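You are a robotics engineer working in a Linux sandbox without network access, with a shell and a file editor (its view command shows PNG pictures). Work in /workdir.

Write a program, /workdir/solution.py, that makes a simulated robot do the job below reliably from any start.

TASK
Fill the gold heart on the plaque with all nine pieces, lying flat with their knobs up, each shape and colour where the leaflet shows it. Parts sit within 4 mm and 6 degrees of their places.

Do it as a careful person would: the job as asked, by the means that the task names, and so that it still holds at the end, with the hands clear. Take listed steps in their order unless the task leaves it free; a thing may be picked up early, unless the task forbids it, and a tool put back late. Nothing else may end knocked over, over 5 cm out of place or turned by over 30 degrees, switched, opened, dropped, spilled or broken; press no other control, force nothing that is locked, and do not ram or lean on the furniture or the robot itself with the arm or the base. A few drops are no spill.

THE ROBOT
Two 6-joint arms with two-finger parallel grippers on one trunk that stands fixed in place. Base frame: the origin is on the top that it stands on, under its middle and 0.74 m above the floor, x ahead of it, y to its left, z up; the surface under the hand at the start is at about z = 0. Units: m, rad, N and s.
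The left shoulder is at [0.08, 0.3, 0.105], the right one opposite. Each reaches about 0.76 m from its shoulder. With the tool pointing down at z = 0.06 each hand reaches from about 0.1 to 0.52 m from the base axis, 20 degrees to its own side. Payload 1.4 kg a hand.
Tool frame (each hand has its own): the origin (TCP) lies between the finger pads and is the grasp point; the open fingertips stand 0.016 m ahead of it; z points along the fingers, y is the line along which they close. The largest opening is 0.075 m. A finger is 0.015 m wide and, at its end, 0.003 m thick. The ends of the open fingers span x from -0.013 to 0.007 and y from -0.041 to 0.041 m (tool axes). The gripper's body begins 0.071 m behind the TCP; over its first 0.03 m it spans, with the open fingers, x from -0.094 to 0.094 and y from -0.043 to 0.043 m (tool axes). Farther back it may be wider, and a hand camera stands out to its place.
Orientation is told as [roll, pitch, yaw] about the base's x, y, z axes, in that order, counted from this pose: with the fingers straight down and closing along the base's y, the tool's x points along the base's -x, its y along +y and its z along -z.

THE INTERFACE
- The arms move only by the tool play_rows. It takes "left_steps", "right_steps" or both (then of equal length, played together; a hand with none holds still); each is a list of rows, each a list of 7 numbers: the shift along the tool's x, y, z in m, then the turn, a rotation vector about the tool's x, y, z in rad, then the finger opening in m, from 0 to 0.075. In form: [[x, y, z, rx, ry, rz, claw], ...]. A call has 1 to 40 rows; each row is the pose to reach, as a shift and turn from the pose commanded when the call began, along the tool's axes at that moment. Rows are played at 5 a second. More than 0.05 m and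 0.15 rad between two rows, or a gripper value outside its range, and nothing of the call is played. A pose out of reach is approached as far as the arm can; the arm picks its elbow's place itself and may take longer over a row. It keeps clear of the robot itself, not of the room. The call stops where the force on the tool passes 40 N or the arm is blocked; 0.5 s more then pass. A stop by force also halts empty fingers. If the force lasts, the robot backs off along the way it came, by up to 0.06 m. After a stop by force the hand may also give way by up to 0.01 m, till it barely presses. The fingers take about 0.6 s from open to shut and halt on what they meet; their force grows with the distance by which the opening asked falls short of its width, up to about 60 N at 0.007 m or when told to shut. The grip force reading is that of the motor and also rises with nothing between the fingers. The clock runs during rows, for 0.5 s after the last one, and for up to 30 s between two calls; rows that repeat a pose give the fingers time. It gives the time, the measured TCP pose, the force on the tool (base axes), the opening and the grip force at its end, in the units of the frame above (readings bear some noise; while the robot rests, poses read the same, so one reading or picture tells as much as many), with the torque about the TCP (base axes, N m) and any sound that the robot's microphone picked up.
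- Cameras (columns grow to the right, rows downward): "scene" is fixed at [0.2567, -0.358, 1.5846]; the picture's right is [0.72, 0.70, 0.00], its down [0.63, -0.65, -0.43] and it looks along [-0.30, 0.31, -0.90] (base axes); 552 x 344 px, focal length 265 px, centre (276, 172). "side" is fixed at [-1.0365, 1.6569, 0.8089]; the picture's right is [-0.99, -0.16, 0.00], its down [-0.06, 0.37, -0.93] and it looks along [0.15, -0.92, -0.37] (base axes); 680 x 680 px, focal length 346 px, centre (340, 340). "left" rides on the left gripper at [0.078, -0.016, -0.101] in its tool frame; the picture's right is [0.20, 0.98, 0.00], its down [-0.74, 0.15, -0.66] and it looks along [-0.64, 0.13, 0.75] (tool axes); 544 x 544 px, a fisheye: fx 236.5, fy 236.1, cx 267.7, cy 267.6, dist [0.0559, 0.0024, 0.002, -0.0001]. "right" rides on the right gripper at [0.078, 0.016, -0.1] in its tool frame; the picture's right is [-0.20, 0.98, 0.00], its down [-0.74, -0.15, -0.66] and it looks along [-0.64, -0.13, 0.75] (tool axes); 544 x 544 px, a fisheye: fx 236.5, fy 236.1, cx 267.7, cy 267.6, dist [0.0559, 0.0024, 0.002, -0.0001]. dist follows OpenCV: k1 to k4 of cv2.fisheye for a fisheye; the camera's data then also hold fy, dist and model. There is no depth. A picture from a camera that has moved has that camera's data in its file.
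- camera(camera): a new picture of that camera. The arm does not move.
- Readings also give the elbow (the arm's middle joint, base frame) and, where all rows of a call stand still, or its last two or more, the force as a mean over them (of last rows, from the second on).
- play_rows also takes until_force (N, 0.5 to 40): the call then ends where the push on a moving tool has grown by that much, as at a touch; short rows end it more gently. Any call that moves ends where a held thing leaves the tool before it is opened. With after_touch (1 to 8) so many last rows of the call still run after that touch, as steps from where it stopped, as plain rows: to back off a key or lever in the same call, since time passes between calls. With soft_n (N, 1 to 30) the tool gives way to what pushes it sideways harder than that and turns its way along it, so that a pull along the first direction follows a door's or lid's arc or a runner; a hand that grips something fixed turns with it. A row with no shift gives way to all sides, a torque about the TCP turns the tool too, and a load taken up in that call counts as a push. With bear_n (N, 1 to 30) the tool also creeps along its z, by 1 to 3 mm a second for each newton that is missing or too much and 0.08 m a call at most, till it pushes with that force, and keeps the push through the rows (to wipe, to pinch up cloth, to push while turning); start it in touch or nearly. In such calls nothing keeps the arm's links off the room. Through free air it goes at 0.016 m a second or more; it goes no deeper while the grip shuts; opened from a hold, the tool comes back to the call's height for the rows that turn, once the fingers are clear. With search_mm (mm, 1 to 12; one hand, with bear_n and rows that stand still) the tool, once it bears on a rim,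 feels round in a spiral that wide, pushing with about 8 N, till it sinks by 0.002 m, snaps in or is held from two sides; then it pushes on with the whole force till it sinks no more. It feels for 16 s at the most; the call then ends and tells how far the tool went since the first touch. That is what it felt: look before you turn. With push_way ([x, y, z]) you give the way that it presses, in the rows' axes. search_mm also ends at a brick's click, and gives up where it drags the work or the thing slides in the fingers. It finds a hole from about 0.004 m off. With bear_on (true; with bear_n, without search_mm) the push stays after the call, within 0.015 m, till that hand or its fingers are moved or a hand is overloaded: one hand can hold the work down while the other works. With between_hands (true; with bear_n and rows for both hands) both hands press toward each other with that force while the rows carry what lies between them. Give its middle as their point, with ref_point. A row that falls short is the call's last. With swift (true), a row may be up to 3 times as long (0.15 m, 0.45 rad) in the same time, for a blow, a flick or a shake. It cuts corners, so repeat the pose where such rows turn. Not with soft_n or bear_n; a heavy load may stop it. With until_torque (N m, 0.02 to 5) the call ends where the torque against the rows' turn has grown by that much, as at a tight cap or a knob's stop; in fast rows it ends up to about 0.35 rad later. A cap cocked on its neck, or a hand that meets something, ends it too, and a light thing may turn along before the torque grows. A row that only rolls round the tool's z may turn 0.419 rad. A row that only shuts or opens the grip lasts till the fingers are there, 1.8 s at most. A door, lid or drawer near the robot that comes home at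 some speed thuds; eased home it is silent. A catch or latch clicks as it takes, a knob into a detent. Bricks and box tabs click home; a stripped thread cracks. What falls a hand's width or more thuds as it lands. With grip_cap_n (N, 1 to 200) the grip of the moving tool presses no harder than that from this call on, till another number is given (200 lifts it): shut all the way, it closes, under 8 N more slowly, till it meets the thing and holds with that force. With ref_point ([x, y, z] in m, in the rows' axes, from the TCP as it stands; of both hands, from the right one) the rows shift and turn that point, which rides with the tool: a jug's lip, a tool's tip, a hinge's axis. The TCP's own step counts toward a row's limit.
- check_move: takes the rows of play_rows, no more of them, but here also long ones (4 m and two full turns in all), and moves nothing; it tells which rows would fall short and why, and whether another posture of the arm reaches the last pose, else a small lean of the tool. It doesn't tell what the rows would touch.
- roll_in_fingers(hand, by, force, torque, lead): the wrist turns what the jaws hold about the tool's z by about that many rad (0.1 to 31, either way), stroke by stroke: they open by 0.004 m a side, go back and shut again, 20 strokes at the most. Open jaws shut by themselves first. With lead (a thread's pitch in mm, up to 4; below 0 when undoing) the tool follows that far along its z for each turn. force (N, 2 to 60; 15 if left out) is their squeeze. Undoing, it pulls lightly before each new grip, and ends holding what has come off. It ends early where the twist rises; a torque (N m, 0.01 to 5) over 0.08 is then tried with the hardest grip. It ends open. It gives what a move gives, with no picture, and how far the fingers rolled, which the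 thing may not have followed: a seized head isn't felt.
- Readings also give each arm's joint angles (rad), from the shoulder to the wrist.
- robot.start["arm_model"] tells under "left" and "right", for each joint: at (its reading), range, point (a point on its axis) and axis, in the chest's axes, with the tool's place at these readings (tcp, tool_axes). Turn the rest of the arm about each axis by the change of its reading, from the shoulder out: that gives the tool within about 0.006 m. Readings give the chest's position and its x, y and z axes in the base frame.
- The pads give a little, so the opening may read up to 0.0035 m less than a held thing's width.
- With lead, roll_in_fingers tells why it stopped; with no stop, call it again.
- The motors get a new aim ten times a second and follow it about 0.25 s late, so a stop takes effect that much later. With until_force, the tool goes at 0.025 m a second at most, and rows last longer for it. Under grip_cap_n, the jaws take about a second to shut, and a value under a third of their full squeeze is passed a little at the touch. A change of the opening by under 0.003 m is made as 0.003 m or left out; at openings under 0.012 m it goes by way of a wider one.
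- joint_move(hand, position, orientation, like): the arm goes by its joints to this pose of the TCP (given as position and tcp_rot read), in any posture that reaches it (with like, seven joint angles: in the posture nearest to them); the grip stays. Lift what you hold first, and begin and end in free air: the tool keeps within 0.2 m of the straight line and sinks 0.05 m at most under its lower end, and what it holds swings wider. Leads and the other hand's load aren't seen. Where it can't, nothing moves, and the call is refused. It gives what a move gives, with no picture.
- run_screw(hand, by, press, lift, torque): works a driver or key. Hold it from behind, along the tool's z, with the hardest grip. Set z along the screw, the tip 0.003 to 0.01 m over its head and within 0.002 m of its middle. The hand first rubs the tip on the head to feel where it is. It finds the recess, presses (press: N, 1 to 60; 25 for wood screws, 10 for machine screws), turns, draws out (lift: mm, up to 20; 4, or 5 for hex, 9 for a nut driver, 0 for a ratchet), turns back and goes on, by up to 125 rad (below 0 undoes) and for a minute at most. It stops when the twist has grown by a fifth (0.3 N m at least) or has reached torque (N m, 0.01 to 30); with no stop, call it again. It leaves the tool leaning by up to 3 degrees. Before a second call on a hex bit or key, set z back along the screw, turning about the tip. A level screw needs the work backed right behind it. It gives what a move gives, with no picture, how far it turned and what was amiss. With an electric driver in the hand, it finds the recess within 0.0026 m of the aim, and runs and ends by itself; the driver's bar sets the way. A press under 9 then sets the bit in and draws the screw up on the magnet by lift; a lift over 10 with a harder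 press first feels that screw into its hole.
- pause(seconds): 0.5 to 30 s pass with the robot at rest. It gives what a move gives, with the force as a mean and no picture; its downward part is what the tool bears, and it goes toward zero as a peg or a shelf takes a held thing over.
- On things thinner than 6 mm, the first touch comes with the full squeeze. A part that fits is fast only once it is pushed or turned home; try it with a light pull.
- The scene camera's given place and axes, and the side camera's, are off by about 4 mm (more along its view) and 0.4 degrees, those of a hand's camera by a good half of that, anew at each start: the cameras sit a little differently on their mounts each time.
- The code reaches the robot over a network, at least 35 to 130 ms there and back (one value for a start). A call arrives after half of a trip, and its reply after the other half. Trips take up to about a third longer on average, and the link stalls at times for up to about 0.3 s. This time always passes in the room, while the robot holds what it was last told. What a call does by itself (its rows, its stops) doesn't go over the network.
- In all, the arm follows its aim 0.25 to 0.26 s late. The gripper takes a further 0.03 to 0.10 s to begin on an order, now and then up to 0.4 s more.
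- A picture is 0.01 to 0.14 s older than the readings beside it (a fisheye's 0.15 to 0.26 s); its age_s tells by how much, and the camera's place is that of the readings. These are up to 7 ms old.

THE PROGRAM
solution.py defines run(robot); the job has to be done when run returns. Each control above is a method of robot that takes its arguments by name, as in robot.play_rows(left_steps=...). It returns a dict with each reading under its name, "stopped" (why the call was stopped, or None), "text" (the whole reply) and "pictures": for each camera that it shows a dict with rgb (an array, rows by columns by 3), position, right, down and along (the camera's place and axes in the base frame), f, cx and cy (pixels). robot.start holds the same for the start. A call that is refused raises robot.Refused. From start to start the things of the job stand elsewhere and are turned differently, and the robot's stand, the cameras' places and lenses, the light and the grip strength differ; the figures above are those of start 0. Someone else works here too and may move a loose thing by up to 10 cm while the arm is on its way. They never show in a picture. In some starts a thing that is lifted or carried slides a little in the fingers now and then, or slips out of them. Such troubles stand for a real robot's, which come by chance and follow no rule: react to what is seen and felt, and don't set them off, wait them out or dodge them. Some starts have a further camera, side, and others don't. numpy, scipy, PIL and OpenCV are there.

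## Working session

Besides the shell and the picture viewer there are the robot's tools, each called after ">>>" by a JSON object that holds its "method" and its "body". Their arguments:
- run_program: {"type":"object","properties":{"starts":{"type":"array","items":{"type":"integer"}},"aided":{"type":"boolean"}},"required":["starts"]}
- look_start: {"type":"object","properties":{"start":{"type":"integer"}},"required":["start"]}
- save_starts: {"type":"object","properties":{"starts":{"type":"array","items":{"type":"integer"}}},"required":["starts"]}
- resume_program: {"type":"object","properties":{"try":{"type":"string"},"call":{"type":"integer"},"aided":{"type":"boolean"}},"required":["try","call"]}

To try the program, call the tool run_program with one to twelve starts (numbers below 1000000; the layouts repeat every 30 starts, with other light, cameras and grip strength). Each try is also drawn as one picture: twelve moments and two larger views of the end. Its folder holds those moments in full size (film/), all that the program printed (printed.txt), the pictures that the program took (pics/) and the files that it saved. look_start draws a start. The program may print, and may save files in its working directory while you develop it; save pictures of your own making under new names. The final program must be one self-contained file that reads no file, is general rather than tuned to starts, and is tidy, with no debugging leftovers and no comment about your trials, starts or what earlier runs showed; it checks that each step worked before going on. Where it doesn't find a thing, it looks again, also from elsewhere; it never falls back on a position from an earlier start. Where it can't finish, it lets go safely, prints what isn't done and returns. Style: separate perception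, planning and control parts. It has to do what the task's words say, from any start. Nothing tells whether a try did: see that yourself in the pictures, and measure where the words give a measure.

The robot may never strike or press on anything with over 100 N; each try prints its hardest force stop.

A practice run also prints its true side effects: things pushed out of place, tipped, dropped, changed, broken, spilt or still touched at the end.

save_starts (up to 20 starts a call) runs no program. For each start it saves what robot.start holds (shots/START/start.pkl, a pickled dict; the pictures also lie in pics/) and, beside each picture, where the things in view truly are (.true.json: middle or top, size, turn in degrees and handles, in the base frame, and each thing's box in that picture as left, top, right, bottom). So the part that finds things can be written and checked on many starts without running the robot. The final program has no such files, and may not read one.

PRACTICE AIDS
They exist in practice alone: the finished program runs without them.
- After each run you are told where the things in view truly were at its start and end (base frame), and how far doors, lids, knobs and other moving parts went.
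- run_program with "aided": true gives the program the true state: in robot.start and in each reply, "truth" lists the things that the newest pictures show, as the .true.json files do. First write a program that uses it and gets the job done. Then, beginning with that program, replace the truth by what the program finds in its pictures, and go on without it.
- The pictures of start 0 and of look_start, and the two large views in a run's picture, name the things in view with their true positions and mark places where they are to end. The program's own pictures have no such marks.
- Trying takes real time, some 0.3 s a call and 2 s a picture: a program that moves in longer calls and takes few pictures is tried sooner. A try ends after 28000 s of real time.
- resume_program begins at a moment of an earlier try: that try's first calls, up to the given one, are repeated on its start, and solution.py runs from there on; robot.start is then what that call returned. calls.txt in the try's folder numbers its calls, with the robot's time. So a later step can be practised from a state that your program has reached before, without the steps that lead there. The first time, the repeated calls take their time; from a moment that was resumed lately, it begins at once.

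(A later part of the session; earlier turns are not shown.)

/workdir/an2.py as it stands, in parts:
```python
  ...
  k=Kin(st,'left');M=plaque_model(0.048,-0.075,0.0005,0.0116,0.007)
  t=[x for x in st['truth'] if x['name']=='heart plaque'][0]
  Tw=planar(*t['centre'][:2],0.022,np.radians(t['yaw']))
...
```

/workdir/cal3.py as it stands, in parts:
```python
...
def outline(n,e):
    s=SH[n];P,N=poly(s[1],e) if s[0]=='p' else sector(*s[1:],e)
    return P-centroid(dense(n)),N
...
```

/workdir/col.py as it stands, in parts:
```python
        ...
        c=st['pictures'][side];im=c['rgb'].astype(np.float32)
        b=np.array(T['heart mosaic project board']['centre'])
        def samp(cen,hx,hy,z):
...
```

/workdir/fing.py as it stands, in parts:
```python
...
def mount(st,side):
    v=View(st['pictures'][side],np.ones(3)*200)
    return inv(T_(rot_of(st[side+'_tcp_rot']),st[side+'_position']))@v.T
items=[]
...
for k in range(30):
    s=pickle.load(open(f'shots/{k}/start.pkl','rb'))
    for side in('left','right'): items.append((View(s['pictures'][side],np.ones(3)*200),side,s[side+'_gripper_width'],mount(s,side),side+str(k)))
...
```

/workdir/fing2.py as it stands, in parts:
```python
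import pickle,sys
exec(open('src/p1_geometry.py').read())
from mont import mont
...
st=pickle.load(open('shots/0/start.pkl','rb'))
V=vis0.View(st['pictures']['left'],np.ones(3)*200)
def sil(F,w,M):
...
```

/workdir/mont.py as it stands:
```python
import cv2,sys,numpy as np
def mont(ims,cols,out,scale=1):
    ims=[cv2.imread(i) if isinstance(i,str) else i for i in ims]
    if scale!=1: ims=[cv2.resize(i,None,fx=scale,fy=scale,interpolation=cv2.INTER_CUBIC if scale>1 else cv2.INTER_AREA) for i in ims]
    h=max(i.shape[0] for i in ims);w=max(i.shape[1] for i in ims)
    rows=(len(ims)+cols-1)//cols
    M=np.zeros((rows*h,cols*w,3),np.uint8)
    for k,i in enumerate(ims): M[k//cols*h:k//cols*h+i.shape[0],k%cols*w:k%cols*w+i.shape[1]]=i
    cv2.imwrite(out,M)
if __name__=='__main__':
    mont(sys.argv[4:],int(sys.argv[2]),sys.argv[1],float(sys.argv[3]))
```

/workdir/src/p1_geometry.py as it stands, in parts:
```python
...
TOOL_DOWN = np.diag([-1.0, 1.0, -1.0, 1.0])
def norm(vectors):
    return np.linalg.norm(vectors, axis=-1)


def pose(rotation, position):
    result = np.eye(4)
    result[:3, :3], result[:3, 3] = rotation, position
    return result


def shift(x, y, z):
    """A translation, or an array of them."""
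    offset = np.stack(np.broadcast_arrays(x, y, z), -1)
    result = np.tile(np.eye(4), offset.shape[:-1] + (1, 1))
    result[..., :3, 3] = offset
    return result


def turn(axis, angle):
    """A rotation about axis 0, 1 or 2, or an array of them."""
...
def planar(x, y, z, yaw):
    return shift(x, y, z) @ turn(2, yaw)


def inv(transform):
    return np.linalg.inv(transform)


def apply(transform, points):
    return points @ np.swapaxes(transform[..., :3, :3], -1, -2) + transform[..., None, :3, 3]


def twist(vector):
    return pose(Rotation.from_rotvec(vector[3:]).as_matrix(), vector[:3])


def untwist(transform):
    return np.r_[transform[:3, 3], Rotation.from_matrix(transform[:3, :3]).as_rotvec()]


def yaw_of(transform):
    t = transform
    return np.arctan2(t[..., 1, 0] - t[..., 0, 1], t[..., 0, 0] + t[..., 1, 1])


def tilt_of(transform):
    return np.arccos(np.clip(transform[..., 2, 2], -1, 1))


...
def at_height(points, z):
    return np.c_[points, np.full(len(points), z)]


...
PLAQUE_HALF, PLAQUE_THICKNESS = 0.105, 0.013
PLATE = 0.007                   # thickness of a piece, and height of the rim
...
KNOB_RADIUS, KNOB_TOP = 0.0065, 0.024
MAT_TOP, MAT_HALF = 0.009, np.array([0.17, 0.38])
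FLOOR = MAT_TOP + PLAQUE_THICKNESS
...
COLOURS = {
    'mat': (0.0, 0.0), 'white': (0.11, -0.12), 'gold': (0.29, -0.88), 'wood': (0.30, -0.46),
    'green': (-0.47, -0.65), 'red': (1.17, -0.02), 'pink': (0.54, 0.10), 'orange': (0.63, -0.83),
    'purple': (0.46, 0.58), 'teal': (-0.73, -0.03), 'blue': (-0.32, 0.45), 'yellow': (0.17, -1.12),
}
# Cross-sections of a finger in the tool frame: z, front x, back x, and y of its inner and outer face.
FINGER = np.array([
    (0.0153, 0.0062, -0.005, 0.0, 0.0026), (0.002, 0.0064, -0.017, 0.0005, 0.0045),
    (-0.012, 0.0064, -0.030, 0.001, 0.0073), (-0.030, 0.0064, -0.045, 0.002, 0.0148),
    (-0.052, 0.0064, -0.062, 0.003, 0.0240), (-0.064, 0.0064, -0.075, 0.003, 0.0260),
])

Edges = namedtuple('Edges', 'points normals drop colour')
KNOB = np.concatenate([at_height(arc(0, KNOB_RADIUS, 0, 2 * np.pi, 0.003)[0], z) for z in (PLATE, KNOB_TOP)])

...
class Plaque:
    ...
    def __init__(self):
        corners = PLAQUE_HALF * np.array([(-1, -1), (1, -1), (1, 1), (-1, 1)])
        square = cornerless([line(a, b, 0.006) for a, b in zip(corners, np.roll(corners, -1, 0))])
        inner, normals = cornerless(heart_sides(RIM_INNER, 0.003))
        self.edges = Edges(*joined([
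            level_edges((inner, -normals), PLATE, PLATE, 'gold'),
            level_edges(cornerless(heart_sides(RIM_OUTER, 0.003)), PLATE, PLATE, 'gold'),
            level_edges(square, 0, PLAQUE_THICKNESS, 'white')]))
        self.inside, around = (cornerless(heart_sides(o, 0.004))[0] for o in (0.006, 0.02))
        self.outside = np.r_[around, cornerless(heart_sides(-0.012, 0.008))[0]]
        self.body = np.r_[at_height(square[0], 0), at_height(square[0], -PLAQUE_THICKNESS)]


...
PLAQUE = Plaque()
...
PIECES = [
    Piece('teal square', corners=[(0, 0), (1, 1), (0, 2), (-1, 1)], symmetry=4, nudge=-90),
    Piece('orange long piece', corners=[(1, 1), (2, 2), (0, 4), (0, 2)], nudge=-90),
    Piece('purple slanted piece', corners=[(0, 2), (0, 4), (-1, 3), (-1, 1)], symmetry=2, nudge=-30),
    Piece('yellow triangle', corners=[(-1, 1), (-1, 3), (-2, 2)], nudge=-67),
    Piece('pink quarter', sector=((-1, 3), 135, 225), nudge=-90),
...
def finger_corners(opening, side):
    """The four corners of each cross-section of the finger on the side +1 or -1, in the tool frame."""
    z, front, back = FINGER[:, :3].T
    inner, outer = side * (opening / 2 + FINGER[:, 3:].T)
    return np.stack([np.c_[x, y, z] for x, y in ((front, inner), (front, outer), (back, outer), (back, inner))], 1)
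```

View /workdir/v/a.png

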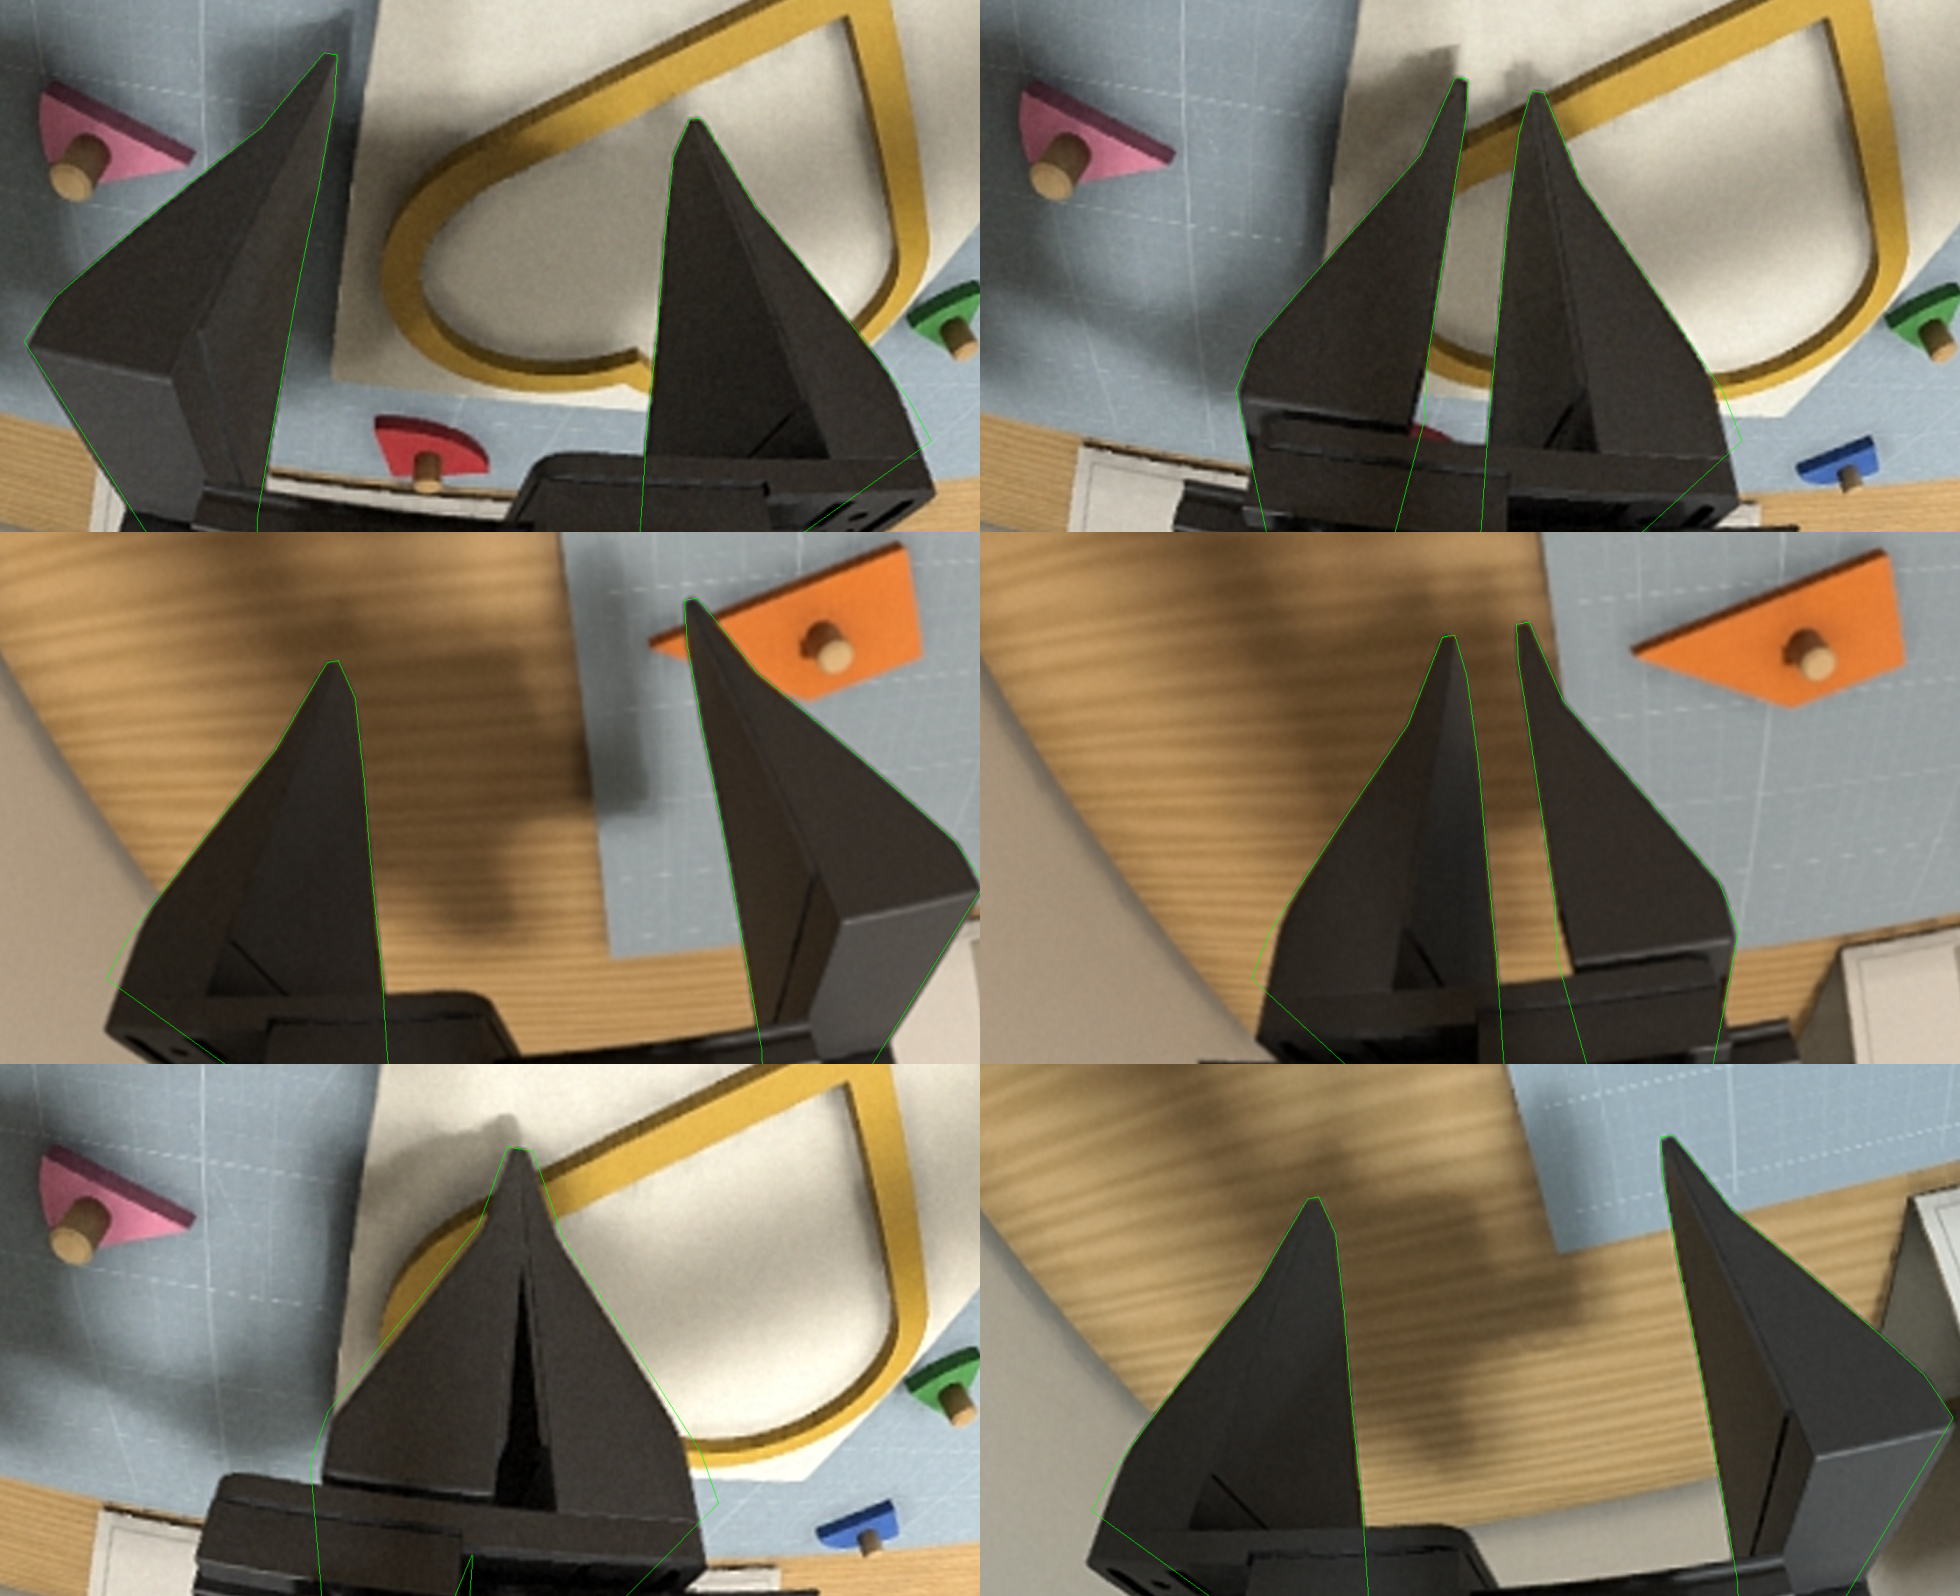

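```bash
cd /workdir && python3 - <<'E'
s=open('src/p1_geometry.py').read()
a=s.index('FINGER = np');b=s.index('Edges = named')
s=s[:a]+'''FINGER = np.array([
    (0.0158, 0.006, -0.0051, 0.0, 0.0027), (0.002, 0.006, -0.0177, 0.0, 0.0051),
    (-0.011, 0.006, -0.0294, 0.0009, 0.0075), (-0.030, 0.006, -0.047, 0.002, 0.0154),
    (-0.052, 0.006, -0.062, 0.0034, 0.0249), (-0.064, 0.006, -0.075, 0.0034, 0.026),
])
OPEN = 0.075

'''+s[b:]
s=s.replace("        self.body = np.r_[at_height(square[0], 0)","        self.radius = norm(self.outside).max()\n        self.body = np.r_[at_height(square[0], 0)")
open('src/p1_geometry.py','w').write(s)
E
cat > src/p2_perception.py <<'E'
# ======================================================================================
# Perception
# ======================================================================================

Fit = namedtuple('Fit', 'pose quality seen')
WORKSPACE = np.array([(0.05, -0.62), (0.64, 0.66)])
LOOSELY = (0.02, 0.02, 0.012, 0.08, 0.08, 0.3)
CLOSELY = (0.004, 0.004, 0.004, 0.04, 0.04, 0.06)


def chroma(pixels):
    logs = np.log(np.maximum(pixels, 0.01))
    return logs[..., ::2] - logs[..., 1:2]


def mat_colour(picture):
    """The colour of the mat, which is the bluest of the pale things under the hand."""
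    pixels = picture['rgb'][30:230, 110:440].reshape(-1, 3).astype(np.float32)
    ratios = chroma(pixels)
    pale = (np.abs(ratios - (-0.05, 0.02)) < 0.2).all(1) & (pixels.max(1) < 250) & (pixels.min(1) > 80)
    if pale.sum() < 1500:
        return None
    blueness = ratios[pale, 1] - ratios[pale, 0]
    return np.median(pixels[pale][blueness > np.percentile(blueness, 90) - 0.1], 0)


class View:
    """A picture of a hand camera, balanced on the mat's colour, with the hand itself masked."""

    def __init__(self, picture, grey, tool, mount, opening):
        self.image = (picture['rgb'] / grey).astype(np.float32)
        self.chroma = chroma(cv2.GaussianBlur(self.image, (0, 0), 1.0))
        self.focal, self.centre = np.array([picture['f'], picture['fy']]), np.array([picture['cx'], picture['cy']])
        self.distortion = np.r_[picture['dist'][::-1], 1.0]
        self.tool, self.opening, self.camera = tool, opening, tool @ mount
        self.to_camera = inv(self.camera)
        self.hidden = self._hand_mask()
        self._likeness = {}

    def _hand_mask(self):
        rows, columns = self.image.shape[:2]
        mask = np.ones((rows, columns), np.uint8)
        cv2.circle(mask, (columns // 2, rows // 2), int(0.505 * rows), 0, -1)
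        for side in (-1, 1):
            sections = apply(self.tool, finger_corners(self.opening, side))
            for a, b in zip(sections, sections[1:]):
                self.cover(mask, np.r_[a, b])
        body = [(x, y, z) for x in (-0.09, 0.012) for y in (-0.052, 0.052) for z in (-0.06, -0.16)]
        self.cover(mask, apply(self.tool, np.array(body)))
        mask[:3], mask[-3:], mask[:, :3], mask[:, -3:] = 1, 1, 1, 1
        return mask

    def cover(self, mask, points):
        hull = cv2.convexHull(np.round(self.project(points)).astype(np.int32))
        cv2.fillConvexPoly(mask, hull, 1)
        cv2.polylines(mask, [hull], True, 1, 3)

    def hiding(self, bodies):
        """The hand's mask with these convex bodies added."""
        mask = self.hidden.copy()
        for points in bodies:
            self.cover(mask, points)
        return mask

    def project(self, points):
        local = points @ self.to_camera[:3, :3].T + self.to_camera[:3, 3]
        radius = np.maximum(np.hypot(local[..., 0], local[..., 1]), 1e-9)
        angle = np.minimum(np.arctan2(radius, local[..., 2]), 1.6)
        scale = angle * np.polyval(self.distortion, angle ** 2) / radius
        return local[..., :2] * scale[..., None] * self.focal + self.centre

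    def ray(self, pixel):
        offset = (pixel - self.centre) / self.focal
        radius = angle = max(norm(offset), 1e-9)
        for _ in range(8):
            angle = radius / np.polyval(self.distortion, angle ** 2)
        return self.camera[:3, :3] @ np.r_[offset * np.sin(angle) / radius, np.cos(angle)]

    @staticmethod
    def sample(image, pixels, outside=0):
        pixels = pixels.astype(np.float32)
        flat = pixels.ndim == 2
        pixels = pixels[None] if flat else pixels
        values = cv2.remap(image, pixels[..., 0], pixels[..., 1], cv2.INTER_LINEAR, borderValue=outside)
        return values[0] if flat else values

    def likeness(self, colour):
        """Per pixel, from -0.5 to 0.5, how much it has that colour; 0 where the hand hides the room."""
        if colour not in self._likeness:
            width = 0.13 if colour == 'mat' else 0.26
            value = 1 / (1 + (norm(self.chroma - COLOURS[colour]) / width) ** 6) - 0.5
            self._likeness[colour] = (value * (self.hidden == 0)).astype(np.float32)
        return self._likeness[colour]

    def shows(self, points):
        """The share of these points that the hand doesn't hide."""
        return 1 - self.sample(self.hidden, self.project(points), 1).mean()

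    def across(self, points, tangents, outward):
        """Pixels of edge points, with the unit vectors that cross the edge outward in the picture."""
        pixels = self.project(points)
        along = self.project(points + 1e-4 * tangents) - pixels
        normals = along[:, ::-1] * (1, -1) / np.maximum(norm(along), 1e-12)[:, None]
        flipped = ((self.project(points + 1e-4 * outward) - pixels) * normals).sum(1) < 0
        return pixels, np.where(flipped[:, None], -normals, normals)

    def profiles(self, pixels, normals, steps):
        """Colours on lines across an edge, and their change from step to step."""
        grid = pixels[:, None] + steps[:, None] * normals[:, None]
        along = (normals[:, ::-1] * (1, -1))[:, None]
        colours = sum(self.sample(self.image, grid + k * along) for k in (-1.2, 0, 1.2)) / 3
        change = colours[:, 7:-5] - colours[:, 5:-7] + 0.7 * (colours[:, 8:-4] - colours[:, 4:-8])
        return grid, colours[:, 1:-11], change


def best_peaks(strength, merit, steps):
    """For each profile, the place and merit of its best peak of strength."""
    peak = np.zeros(strength.shape, bool)
    peak[:, 1:-1] = (strength[:, 1:-1] >= strength[:, :-2]) & (strength[:, 1:-1] > strength[:, 2:])
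    merit = merit * peak
    rows, best = np.arange(len(merit)), np.clip(merit.argmax(1), 1, len(steps) - 2)
    before, top, after = (strength[rows, best + k] for k in (-1, 0, 1))
    nudge = 0.25 * (before - after) / np.minimum(before - 2 * top + after, -1e-6)
    return steps[best] + np.clip(nudge, -0.25, 0.25), merit[rows, best]


def find_edges(view, edges, placed, reach, mask):
    """Looks for each edge point within `reach` pixels of where the pose puts it."""
    rotation, points = placed[:3, :3], apply(placed, edges.points)
    pixels, normals = view.across(points, np.cross(Z, edges.normals) @ rotation.T, edges.normals @ rotation.T)
    wall = ((view.project(points - edges.drop[:, None] * rotation[:, 2]) - pixels) * normals).sum(1)
    steps = np.arange(-reach - 3, reach + 3.01, 0.5)
    grid, inner, change = view.profiles(pixels, normals, steps)
    free = view.sample(mask, grid, 1) == 0
    strength = norm(change)
    contrast = strength / (norm(inner) + 0.3)
    merit = np.minimum(contrast, 0.25) * (contrast > 0.05) * free[:, 6:-6] * free[:, 2:-10]
    merit *= np.exp(-0.5 * (norm(chroma(inner) - edges.colour[:, None]) / 0.17) ** 2 - 0.5 * (steps[6:-6] / reach) ** 2)
    merit *= (wall[:, None] < 1.5) | (change.sum(2) < 0)
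    offsets, merit = best_peaks(strength, merit, steps[6:-6])
    weights = (merit > 0.015) * np.where((wall > 0.2) & (wall < 2.5), 0.3, 1.0)
    middle = len(steps) // 2
    return pixels + offsets[:, None] * normals, normals, weights, free[:, middle] & free[:, middle - 4]


def align(view, points, found, normals, weights, placed, prior, spread, noise):
    """Moves a pose till its points lie on the found edges; gives it with the misses in pixels."""
    stiffness = 1 / np.square(spread)
    nudges = np.array([np.eye(4)] + [twist(1e-5 * e) for e in np.eye(6)])
    for step in range(5):
        misses = ((view.project(apply(placed @ nudges, points)) - found) * normals).sum(-1)
        if step == 4:
            return placed, misses[0]
        slope = (misses[1:] - misses[0]) / 1e-5
        scale = max(0.5, noise / (3 + step))
        weighted = slope * weights / (1 + (misses[0] / scale) ** 2) ** 2 / scale ** 2
        pull = weighted @ misses[0] + stiffness * untwist(inv(prior) @ placed)
        placed = placed @ twist(-np.linalg.solve(weighted @ slope.T + np.diag(stiffness), pull))


def refine(view, thing, guess, spread, reaches, mask=None, edges=None):
    """Fits a thing's upper edges to the picture, starting from a guess that is `spread` uncertain."""
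    placed, edges = guess, edges or thing.edges
    mask = view.hidden if mask is None else mask
    for reach in reaches:
        hidden = mask.copy()
        if thing is not PLAQUE:
            view.cover(hidden, apply(placed, KNOB))
        found, normals, weights, visible = find_edges(view, edges, placed, reach, hidden)
        placed, misses = align(view, edges.points, found, normals, weights, placed, guess, spread, reach)
    hits = (np.abs(misses) < 0.8) & (weights > 0) & visible
    return Fit(placed, hits.sum() / max(visible.sum(), 1), hits.mean())


def match(view, thing, plane, reach, step, yaws):
    """The score and pose of the best match of the thing's colour patch within `reach` on a plane."""
    inner = int(thing.radius / step) + 4
    outer = inner + int(reach / step)
    axis = np.arange(-outer, outer + 1) * step
    grid = np.stack(np.broadcast_arrays(axis, axis[:, None], 0.7 * PLATE), -1)
    top = view.sample(view.likeness(thing.colour), view.project(grid @ plane[:3, :3].T + plane[:3, 3]))
    best = (-1.0, plane)
    for yaw in yaws:
        kernel = np.zeros((2 * inner + 1,) * 2, np.float32)
        for points, sign in ((thing.inside, 1), (thing.outside, -1)):
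            cells = np.round(points @ turn(2, yaw)[:2, :2].T / step).astype(int) + inner
            np.add.at(kernel, (cells[:, 1], cells[:, 0]), sign / len(points))
        _, score, _, cell = cv2.minMaxLoc(cv2.matchTemplate(top, kernel, cv2.TM_CCORR))
        if score > best[0]:
            best = (score, plane @ planar(*((np.array(cell) + inner - outer) * step), 0, yaw))
    return best


def all_yaws(thing, step=0.13):
    period = 2 * np.pi / thing.symmetry
    return np.linspace(0, period, int(period / step), endpoint=False)


def plaque_edges(placed_pieces):
    """The plaque's edges, less the stretches of the rim that pieces (posed in its frame) lie against."""
    keep = np.ones(len(PLAQUE.edges.points), bool)
    for piece, placed in placed_pieces.items():
        keep &= piece.distance(apply(inv(placed), PLAQUE.edges.points)) > 0.006
    return Edges(*(column[keep] for column in PLAQUE.edges))


def find_plaque(view, expected, contents, mask=None):
    """The plaque's pose: near where it is expected, else anywhere in the picture."""
    def searches():
        if expected is not None:
            yield expected
            yield match(view, PLAQUE, expected, 0.03, 0.002, (-0.08, 0, 0.08))[1]
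        yield match(view, PLAQUE, shift(0.35, 0.05, FLOOR), 0.36, 0.004, all_yaws(PLAQUE, 0.1))[1]

    edges = plaque_edges(contents)
    for guess in searches():
        hidden = view.hidden.copy() if mask is None else mask.copy()
        for placed in contents.values():
            view.cover(hidden, apply(guess @ placed, KNOB))
        fit = refine(view, PLAQUE, guess, LOOSELY, (12, 8, 5, 3, 2), hidden, edges)
        if fit.quality > 0.6 and fit.seen > 0.25 and tilt_of(fit.pose) < 0.2:
            return fit
    return None


def knob_shows(view, piece, placed):
    """Whether bare wood, not the piece's colour or the mat, shows where the knob's top should be."""
    top = apply(placed, KNOB[KNOB[:, 2] > PLATE] * (0.55, 0.55, 1))
    pixels = view.project(top)
    free = view.sample(view.hidden, pixels, 1) == 0
    if free.sum() < 4:
        return True
    seen = view.sample(view.chroma, pixels)[free]
    wood = norm(seen - COLOURS['wood'])
    return ((wood < norm(seen - COLOURS[piece.colour])) & (wood < 0.4)).mean() > 0.6


def convincing(view, piece, fit):
    return fit.quality > 0.72 and fit.seen > 0.4 and knob_shows(view, piece, fit.pose)


def patches(view, piece, plaque):
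    """Places where patches of the piece's colour and of about its size lie, with the height of what is under them."""
    count, _, stats, centres = cv2.connectedComponentsWithStats((view.likeness(piece.colour) > 0).astype(np.uint8))
    for area, centre in zip(stats[1:count, cv2.CC_STAT_AREA], centres[1:count]):
        ray = view.ray(centre)
        if area < 40 or ray[2] > -0.3:
            continue
        for height in (FLOOR + PLATE / 2, MAT_TOP):
            distance = (height + PLATE - view.camera[2, 3]) / ray[2]
            point = view.camera[:3, 3] + distance * ray
            if plaque is not None and np.abs(apply(inv(plaque), point[None])[0, :2]).max() < PLAQUE_HALF:
                break
        share = area * (distance / view.focal[0]) ** 2 / -ray[2] / piece.area
        if 0.25 < share < 4 and (WORKSPACE[0] < point[:2]).all() and (point[:2] < WORKSPACE[1]).all():
            yield shift(point[0], point[1], height)


def find_piece(view, piece, expected=None, plaque=None):
    """The pose of a piece that lies knob up, level or leaning: where expected, else anywhere in the picture."""
    def fits(guesses):
        rough = [refine(view, piece, guess, LOOSELY, (7, 5, 3)) for guess in guesses]
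        fine = [refine(view, piece, fit.pose, LOOSELY, (3, 2)) for fit in rough if fit.quality > 0.4]
        return [fit for fit in fine if convincing(view, piece, fit) and -0.015 < fit.pose[2, 3] < 0.05]

    def leaning(spot):
        planes = [spot @ turn(2, way) @ turn(0, lean) @ turn(2, -way) for lean in (0.25, 0.5)
                  for way in np.arange(8) * np.pi / 4]
        matches = sorted((match(view, piece, plane, 0.02, 0.002, all_yaws(piece)) for plane in planes),
                         key=lambda m: -m[0])
        return [placed for _, placed in matches[:6]]

    found = fits([expected]) if expected is not None else []
    if not any(fit.quality > 0.85 for fit in found):
        for spot in patches(view, piece, plaque):
            score, guess = match(view, piece, spot, 0.025, 0.0015, all_yaws(piece))
            if score > 0.35:
                level = fits([guess])
                found += level if any(fit.quality > 0.85 for fit in level) else level + fits(leaning(spot))
    return max(found, key=lambda fit: fit.quality, default=None)


def find_held(view, piece, expected):
    """The pose of the piece that hangs in the fingers, or None."""
    def guesses():
        yield expected
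        for pitch in (0, -0.3, 0.3, -0.6, 0.6):
            swung = view.tool @ shift(0, 0, 0.008) @ turn(1, pitch) @ shift(0, 0, -0.008) @ inv(view.tool) @ expected
            yield match(view, piece, swung, 0.012, 0.0015, np.arange(-4, 5) * 0.1)[1]

    for guess in guesses():
        fit = refine(view, piece, refine(view, piece, guess, LOOSELY, (6, 4)).pose, LOOSELY, (3, 2, 2))
        knob = apply(inv(view.tool) @ fit.pose, np.array([[0, 0, KNOB_TOP - 0.004]]))[0]
        if fit.quality > 0.7 and fit.seen > 0.3 and abs(knob[1]) < 0.003 and norm(knob - (0, 0, 0.006)) < 0.014:
            return fit
    return None


def find_mat(views):
    """The middle of the mat, which lies square to the robot, or None."""
    step = 0.004
    xs, ys = np.arange(0.0, 0.72, step), np.arange(-0.66, 0.72, step)
    grid = np.stack(np.broadcast_arrays(xs, ys[:, None], MAT_TOP), -1)
    top = np.zeros(grid.shape[:2], np.float32)
    for view in views:
        steep = norm(grid[..., :2] - view.camera[:2, 3]) < 1.8 * view.camera[2, 3]
        top += steep * view.sample(view.likeness('mat'), view.project(grid))
    size = np.round(2 * MAT_HALF[::-1] / step).astype(int)
    scores = cv2.matchTemplate(np.sign(top) + 0.3, np.ones(size, np.float32), cv2.TM_CCORR)
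    _, score, _, cell = cv2.minMaxLoc(scores)
    return np.array([xs[cell[0]], ys[cell[1]]]) + MAT_HALF - step / 2 if score > 0.3 * size.prod() else None


def find_fingers(view):
    """How far the open fingers stand from where the view's mount puts them, in the tool frame."""
    points, tangents, outward = [], [], []
    t = np.linspace(0.15, 0.85, 6)[:, None]
    for side in (-1, 1):
        corners = finger_corners(view.opening, side)
        runs = [(corners[k, c], corners[k + 1, c], way * side * Y) for k in range(3) for c, way in ((1, 1), (3, -1))]
        for start, end, way in runs + [(0.7 * corners[0, 0] + 0.3 * corners[0, 1], corners[0, 1], Z)]:
            points.append(start + t * (end - start))
            tangents += [(end - start) / norm(end - start)] * len(t)
            outward += [way] * len(t)
    points, rotation, placed = np.concatenate(points), view.tool[:3, :3], view.tool
    for reach in (12, 8, 5, 3, 2):
        pixels, normals = view.across(apply(placed, points), tangents @ rotation.T, outward @ rotation.T)
        steps = np.arange(-reach - 3, reach + 3.01, 0.5)
        _, inner, change = view.profiles(pixels, normals, steps)
        strength = change.sum(2)
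        merit = strength * (inner.mean(2) < 0.65) * (norm(chroma(inner) - COLOURS['white']) < 0.4)
        offsets, merit = best_peaks(strength, merit, steps[6:-6])
        placed, misses = align(view, points, pixels + offsets[:, None] * normals, normals, merit > 0.15, placed,
                               view.tool, (0.004,) * 3 + (1e-4,) * 3, reach)
    return untwist(inv(view.tool) @ placed)[:3] if ((np.abs(misses) < 1) & (merit > 0.15)).mean() > 0.6 else None


E
cat > t_per.py <<'E'
import pickle,sys,time
exec(open('src/p1_geometry.py').read());exec(open('src/p2_perception.py').read())
from mont import mont
np.set_printoptions(precision=1,suppress=True,linewidth=200)
ALL=pickle.load(open('layouts.pkl','rb'))
def tool_of(r,side): return pose(Rotation.from_euler('xyz',r[side+'_tcp_rot']).as_matrix(),r[side+'_position'])@TOOL_DOWN
def cam_of(p): return pose(Rotation.from_matrix(np.array([p['right'],p['down'],p['along']]).T).as_matrix(),p['position'])
def truth_pose(piece,tr):
    t=[x for n,x in tr.items() if n.startswith(piece.name.replace(' piece',''))]
    if not t: return None,0
    t=t[0];bb=(piece.outline.max(0)+piece.outline.min(0))/2
    return planar(*t['centre'][:2],t['centre'][2]-0.012,np.radians(t['yaw']))@shift(*-bb,0),t['tilt']
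def draw(v,im,thing,T,col=(0,255,0),sc=1):
    for p in v.project(apply(T,thing.edges.points)): cv2.circle(im,tuple(np.round(((p+0.5)*sc-0.5)*16).astype(int).tolist()),12,col,-1,cv2.LINE_AA,4)
if __name__=='__main__':
  ims=[]
  for k in range(30):
    st=pickle.load(open(f'shots/{k}/start.pkl','rb'));vs=[]
    for side in('left','right'):
        t0=time.time();pic=st['pictures'][side];tool=tool_of(st,side);M=inv(tool)@cam_of(pic);g=mat_colour(pic)
        v=View(pic,g,tool,M,OPEN);d=find_fingers(v)
        if d is not None: M=shift(*-d)@M
        v=View(pic,g,tool,M,OPEN);vs.append(v)
        f=find_plaque(v,None,{});im=pic['rgb'][...,::-1].copy();im[v.hidden>0]//=2
        line_=f'{k} {side} fing {None if d is None else -d*1e3} '
        t=ALL[k]['heart plaque'];Tp=planar(*t['centre'][:2],FLOOR,np.radians(t['yaw']))
        if f: line_+=f'PL q{f.quality:.2f} s{f.seen:.2f} {untwist(inv(Tp)@f.pose)*[1e3,1e3,1e3,57,57,57]}';draw(v,im,PLAQUE,f.pose)
        else: line_+=f'PL none vis {v.shows(apply(Tp,PLAQUE.edges.points)):.2f}'
        for p in PIECES:
            fp=find_piece(v,p,None,f.pose if f else None);T,tl=truth_pose(p,ALL[k])
            if fp: draw(v,im,p,fp.pose,(255,255,255))
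            if T is None: continue
            vis=v.shows(apply(T,p.edges.points));dist=norm(T[:2,3]-v.camera[:2,3])
            if fp:
                e=untwist(inv(T)@fp.pose)*[1e3,1e3,1e3,57,57,57];per=360/p.symmetry;e[5]=(np.degrees(yaw_of(fp.pose)-yaw_of(T))+per/2)%per-per/2
                if norm(e[:3])>30 or abs(e[5])>12 or abs(np.degrees(tilt_of(fp.pose))-tl)>10: line_+=f'\n    BAD {p.name} q{fp.quality:.2f} s{fp.seen:.2f} {e} tilt {tl} {np.degrees(tilt_of(fp.pose)):.0f} d{dist:.2f}'
            elif vis>0.8 and dist<0.33: line_+=f'\n    MISS {p.name} vis {vis:.2f} d{dist:.2f} tilt {tl}'
        print(line_,f'{time.time()-t0:.1f}s');cv2.imwrite(f'v/s{k}{side[0]}.png',im)
    m=find_mat(vs);print('   mat',None if m is None else (m-ALL[k]['heart mosaic project board']['centre'][:2])*1e3)
E
time python3 t_per.py
```

```text
0 left fing [-1.1  1.   2.5] PL q0.91 s0.64 [-0.6  5.6 -3.5  0.4 -0.3 -1.7]
    BAD teal square q0.97 s0.42 [  8.8 -11.2 -14.5  -6.9  -9.4  -3. ] tilt 0 10 d0.12
    BAD yellow triangle q0.78 s0.62 [  5.    8.4  16.3   9.4 -16.7  -5.6] tilt 0 19 d0.07 2.6s
0 right fing [-0.5  1.7 -0.4] PL none vis 0.19 1.0s
   mat [-11.   0.]
1 left fing [-2.  -2.2  0.6] PL none vis 0.52 2.6s
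1 right fing [ 3.6 -1.1 -2.1] PL none vis 0.08
    BAD pink quarter q0.89 s0.75 [ 38.3 360.8 -20.   16.3 -19.7  -7.6] tilt 0 26 d0.56 2.0s
   mat [10. 18.]
2 left fing [ 3.4  1.3 -4. ] PL q0.99 s0.83 [-1.5 -3.9 -5.6  1.5  1.3 -2.2] 1.5s
2 right fing [ 1.9  0.3 -2.3] PL none vis 0.13
    BAD pink quarter q0.86 s0.65 [479.9   0.4 -22.2 -13.9  17.1  33.7] tilt 0 22 d0.64 1.0s
   mat [3. 6.]
3 left fing [ 2.1  0.9 -1.4] PL q0.99 s0.43 [ 7.8 20.1 -5.8  0.6  0.5  5.2]
    BAD pink wedge q0.85 s0.44 [-34.8  -4.    1.3  -0.1   2.    6.2] tilt 0 2 d0.38 2.7s
3 right fing [-0.1  2.  -1. ] PL none vis 0.01 1.4s
   mat [-2.  0.]
4 left fing [ 0.4 -1.3  2.2] PL none vis 0.24
    BAD pink quarter q0.77 s0.58 [ 355.8 -139.7  -17.5   11.9   23.9   10.6] tilt 27 27 d0.17 1.9s
4 right fing [ 0.9  1.8 -0.9] PL none vis 0.04 1.7s
   mat [-2.  2.]
5 left fing [ 0.9  2.  -0.9] PL none vis 0.25 1.0s
5 right fing [-0.3 -0.4  2.4] PL none vis 0.03 1.5s
   mat [ 4. -9.]
6 left fing [3.7 0.9 0.2] PL q0.99 s0.27 [-2.3  0.   0.1 -4.3  0.6  1. ] 1.9s
6 right fing [-1.3  2.   2.6] PL q0.99 s0.33 [-3.9  4.  10.1 -4.1  1.5 -1.9] 1.1s
   mat [-20.   4.]
7 left fing [ 2.7 -0.2 -1.7] PL none vis 0.25 0.8s
7 right fing [ 2.  -0.1 -1.9] PL none vis 0.04
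    BAD pink quarter q0.89 s0.76 [337.4  76.5 -12.2 -16.  -34.9 -93.6] tilt 15 35 d0.51 1.8s
   mat [-6.  2.]
8 left fing [ 0.1  0.2 -0.8] PL q0.98 s0.51 [ 9.1 14.8  8.6 -0.8 -3.   4.2] 1.6s
8 right fing [-5.2 -0.   3.2] PL none vis 0.04 1.1s
   mat [-8. -8.]
9 left fing [ 1.5 -0.9  0.3] PL q0.97 s0.31 [ 0.4 21.8 -6.6  2.9  0.6  3.1] 1.2s
9 right fing [ 2.8 -1.1 -1.8] PL q0.98 s0.32 [  8.  -23.   -3.7  -2.   -0.6   4.3] 2.4s
   mat [-8. -4.]
10 left fing [0.8 0.3 0.8] PL q0.98 s0.35 [ 7.8  6.9 10.4 -3.  -1.3  3.2]
    BAD pink quarter q0.92 s0.72 [-247.5 -299.1   -7.9    5.1  -21.    98. ] tilt 0 19 d0.09
    BAD pink wedge q1.00 s0.42 [348.6   1.3   6.1 -24.3   8.8  43.9] tilt 0 25 d0.29 3.0s
10 right fing [2.9 1.2 0.3] PL none vis 0.01
    BAD pink wedge q0.77 s0.41 [  -9.7   28.2   -4.7  -16.5    3.6 -135.4] tilt 0 13 d0.31 1.4s
   mat [-10. -12.]
11 left fing [-1.2 -0.3 -1. ] PL q0.98 s0.26 [ 2.   8.9 -3.3  1.4 -0.6  1.2]
    BAD pink wedge q0.79 s0.41 [ 11.2 -10.3 -12.5  10.6   9.   -3.9] tilt 0 14 d0.23 2.1s
11 right fing [-0.4 -0.2  2.3] PL none vis 0.04 2.1s
   mat [ 2. -2.]
12 left fing [-1.1  1.3 -0.9] PL q0.98 s0.43 [ 4.6 18.9  1.5  1.5 -1.1  3.6] 1.6s
12 right fing [-0.4 -0.8  0.7] PL none vis 0.20
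    BAD pink quarter q0.93 s0.44 [ 409.6 -251.4   -0.6    1.     1.3   96.2] tilt 0 1 d0.50 1.9s
   mat [8. 2.]
13 left fing [ 0.2 -0.1  0.2] PL none vis 0.09 2.8s
13 right fing [-2.3  2.   3.2] PL none vis 0.48
    BAD green wedge q0.89 s0.61 [27.  15.8  9.5 -7.8 -9.  -3.8] tilt 0 12 d0.35 1.8s
   mat [8. 6.]
14 left fing [-1.9 -0.  -2.3] PL none vis 0.25
    BAD green wedge q0.82 s0.47 [   2.2   14.2   -1.3  -24.3   30.7 -132. ] tilt 0 31 d0.20 2.0s
14 right fing [-2.8  0.   1.1] PL q0.97 s0.37 [ 1.4  1.1 -3.1 -2.3 -0.7 -0.8] 1.5s
   mat [-12.   0.]
15 left fing [ 1.1 -0.5  1.8] PL q0.97 s0.51 [ -6.8  -1.2 -13.4   2.2   2.1  -1.7] 2.5s
15 right fing [-2.5 -0.3  2.2] PL none vis 0.04
    BAD pink quarter q0.83 s0.71 [-380.7 -109.4  -22.5   33.3   -6.3   84. ] tilt 0 31 d0.54 2.3s
   mat [-6.  4.]
16 left fing [0.5 2.5 1.4] PL none vis 0.20 0.8s
16 right fing [-0.1  2.3 -4.5] PL none vis 0.05 0.7s
   mat [-4.  3.]
17 left fing [-3.3  1.3  0.7] PL q0.97 s0.39 [23.7  1.9  2.1  0.9 -3.3 -3.4]
    BAD yellow triangle q0.82 s0.61 [ 198.9 -272.7   14.8  -36.6   -1.9   62.8] tilt 0 35 d0.49 1.1s
17 right fing [ 1.1 -0.3  3.8] PL q0.99 s0.61 [-11.5  -2.7   9.9  -2.4   0.4  -1.8]
    MISS pink wedge vis 0.82 d0.21 tilt 0 1.4s
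   mat [-23.   9.]
18 left fing [-0.1  1.3  0.6] PL none vis 0.05 1.1s
18 right fing [-2.9  1.8 -0.6] PL none vis 0.19
    BAD pink quarter q0.82 s0.59 [ 481.1  115.2  -19.    11.5  -29.4 -142.2] tilt 0 24 d0.47 1.9s
   mat [-6.  0.]
19 left fing [ 1.2  3.7 -1.2] PL none vis 0.40
    BAD pink wedge q0.77 s0.41 [-40.4  31.3  -1.7  12.6  -0.6   1.4] tilt 0 13 d0.42 3.6s
19 right fing [ 1.1  0.3 -2.2] PL none vis 0.22
    BAD green wedge q0.87 s0.41 [ 45.  -44.4  10.   -8.9 -22.6  97.1] tilt 0 22 d0.44 3.3s
   mat [-12.  -6.]
20 left fing [-1.   2.1  0.3] PL q0.99 s0.51 [ 2.3  4.6  1.1 -1.1 -0.6  1.6] 1.5s
20 right fing [ 2.4  2.3 -1.1] PL none vis 0.08
    BAD red quarter q0.93 s0.74 [ 15.6  23.9 -15.6  -0.9   2.3   5.4] tilt 0 2 d0.39 2.1s
   mat [-4. -4.]
21 left fing [-0.8  0.4 -0.6] PL q0.97 s0.35 [ 0.1 -2.1  1.4  0.5 -1.  -0.9] 3.7s
21 right fing [1.5 1.  3.5] PL none vis 0.21
    BAD yellow triangle q0.87 s0.41 [  1.2 -19.5 -17.9 -25.8  -0.2 -14.3] tilt 0 26 d0.14 3.2s
   mat [ 0. -6.]
22 left fing [-1.7  0.   2.7] PL none vis 0.01 1.9s
22 right fing [-0.7  2.6 -1.1] PL q0.97 s0.29 [ 1.8 -6.2  2.9 -1.8  0.6  1.1] 3.9s
   mat [-10.   2.]
23 left fing [ 1.9  3.5 -0.7] PL none vis 0.25
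    BAD blue quarter q0.98 s0.51 [ 38.8 -38.7  -3.3  -1.7  -4.    5. ] tilt 0 4 d0.39 3.3s
23 right fing [-0.2 -1.2  1.9] PL q0.97 s0.44 [  7.6  12.1 -19.1   1.   -3.6  -2. ] 1.7s
   mat [ 4. -8.]
24 left fing [-2.5 -0.1  0.5] PL q1.00 s0.47 [ 2.6 -4.5  9.6 -3.3 -2.3 -0.2]
    BAD pink wedge q0.94 s0.48 [ 236.3 -300.    -5.2    8.8   16.5   14.3] tilt 0 19 d0.37 2.6s
24 right fing [1.4 0.2 0.4] PL none vis 0.04 1.5s
   mat [-8.  0.]
25 left fing [ 0.6 -1.8 -2. ] PL q0.99 s0.51 [-1.5 -5.1 -0.9 -2.8  0.5 -0.5] 3.4s
25 right fing [-1.7  1.3 -0.6] PL none vis 0.04
    BAD pink quarter q0.93 s0.49 [-295.1  -23.6   -0.9   -0.3    3.5 -107.5] tilt 0 3 d0.57
    BAD pink wedge q0.87 s0.41 [  -8.1   21.8    5.9  -22.    -1.8 -135.6] tilt 0 17 d0.40 1.7s
   mat [-16.   0.]
26 left fing [-2.9 -0.   1.9] PL q0.98 s0.66 [-0.1 -4.1  4.4 -2.1  2.3  0.9] 1.9s
26 right fing [-0.8  2.   2.7] PL none vis 0.02 1.9s
   mat [-6. -6.]
27 left fing [0.6 0.  1.4] PL q0.98 s0.55 [ 1.6 13.  -6.3  2.2  0.5  2.4] 2.8s
27 right fing [ 0.2  1.8 -0.3] PL none vis 0.04 2.2s
   mat [12.  4.]
28 left fing [-0.3  2.3  0.7] PL none vis 0.22 2.0s
28 right fing [-2.9  0.9  4.4] PL none vis 0.03 3.2s
   mat [-2. -2.]
29 left fing [-0.1 -1.7 -3.3] PL none vis 0.24 4.5s
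29 right fing [ 3.4  1.5 -1.5] PL none vis 0.04 1.9s
   mat [ 2. -6.]
real	2m5.713s
user	2m4.962s
sys	0m1.169s
```

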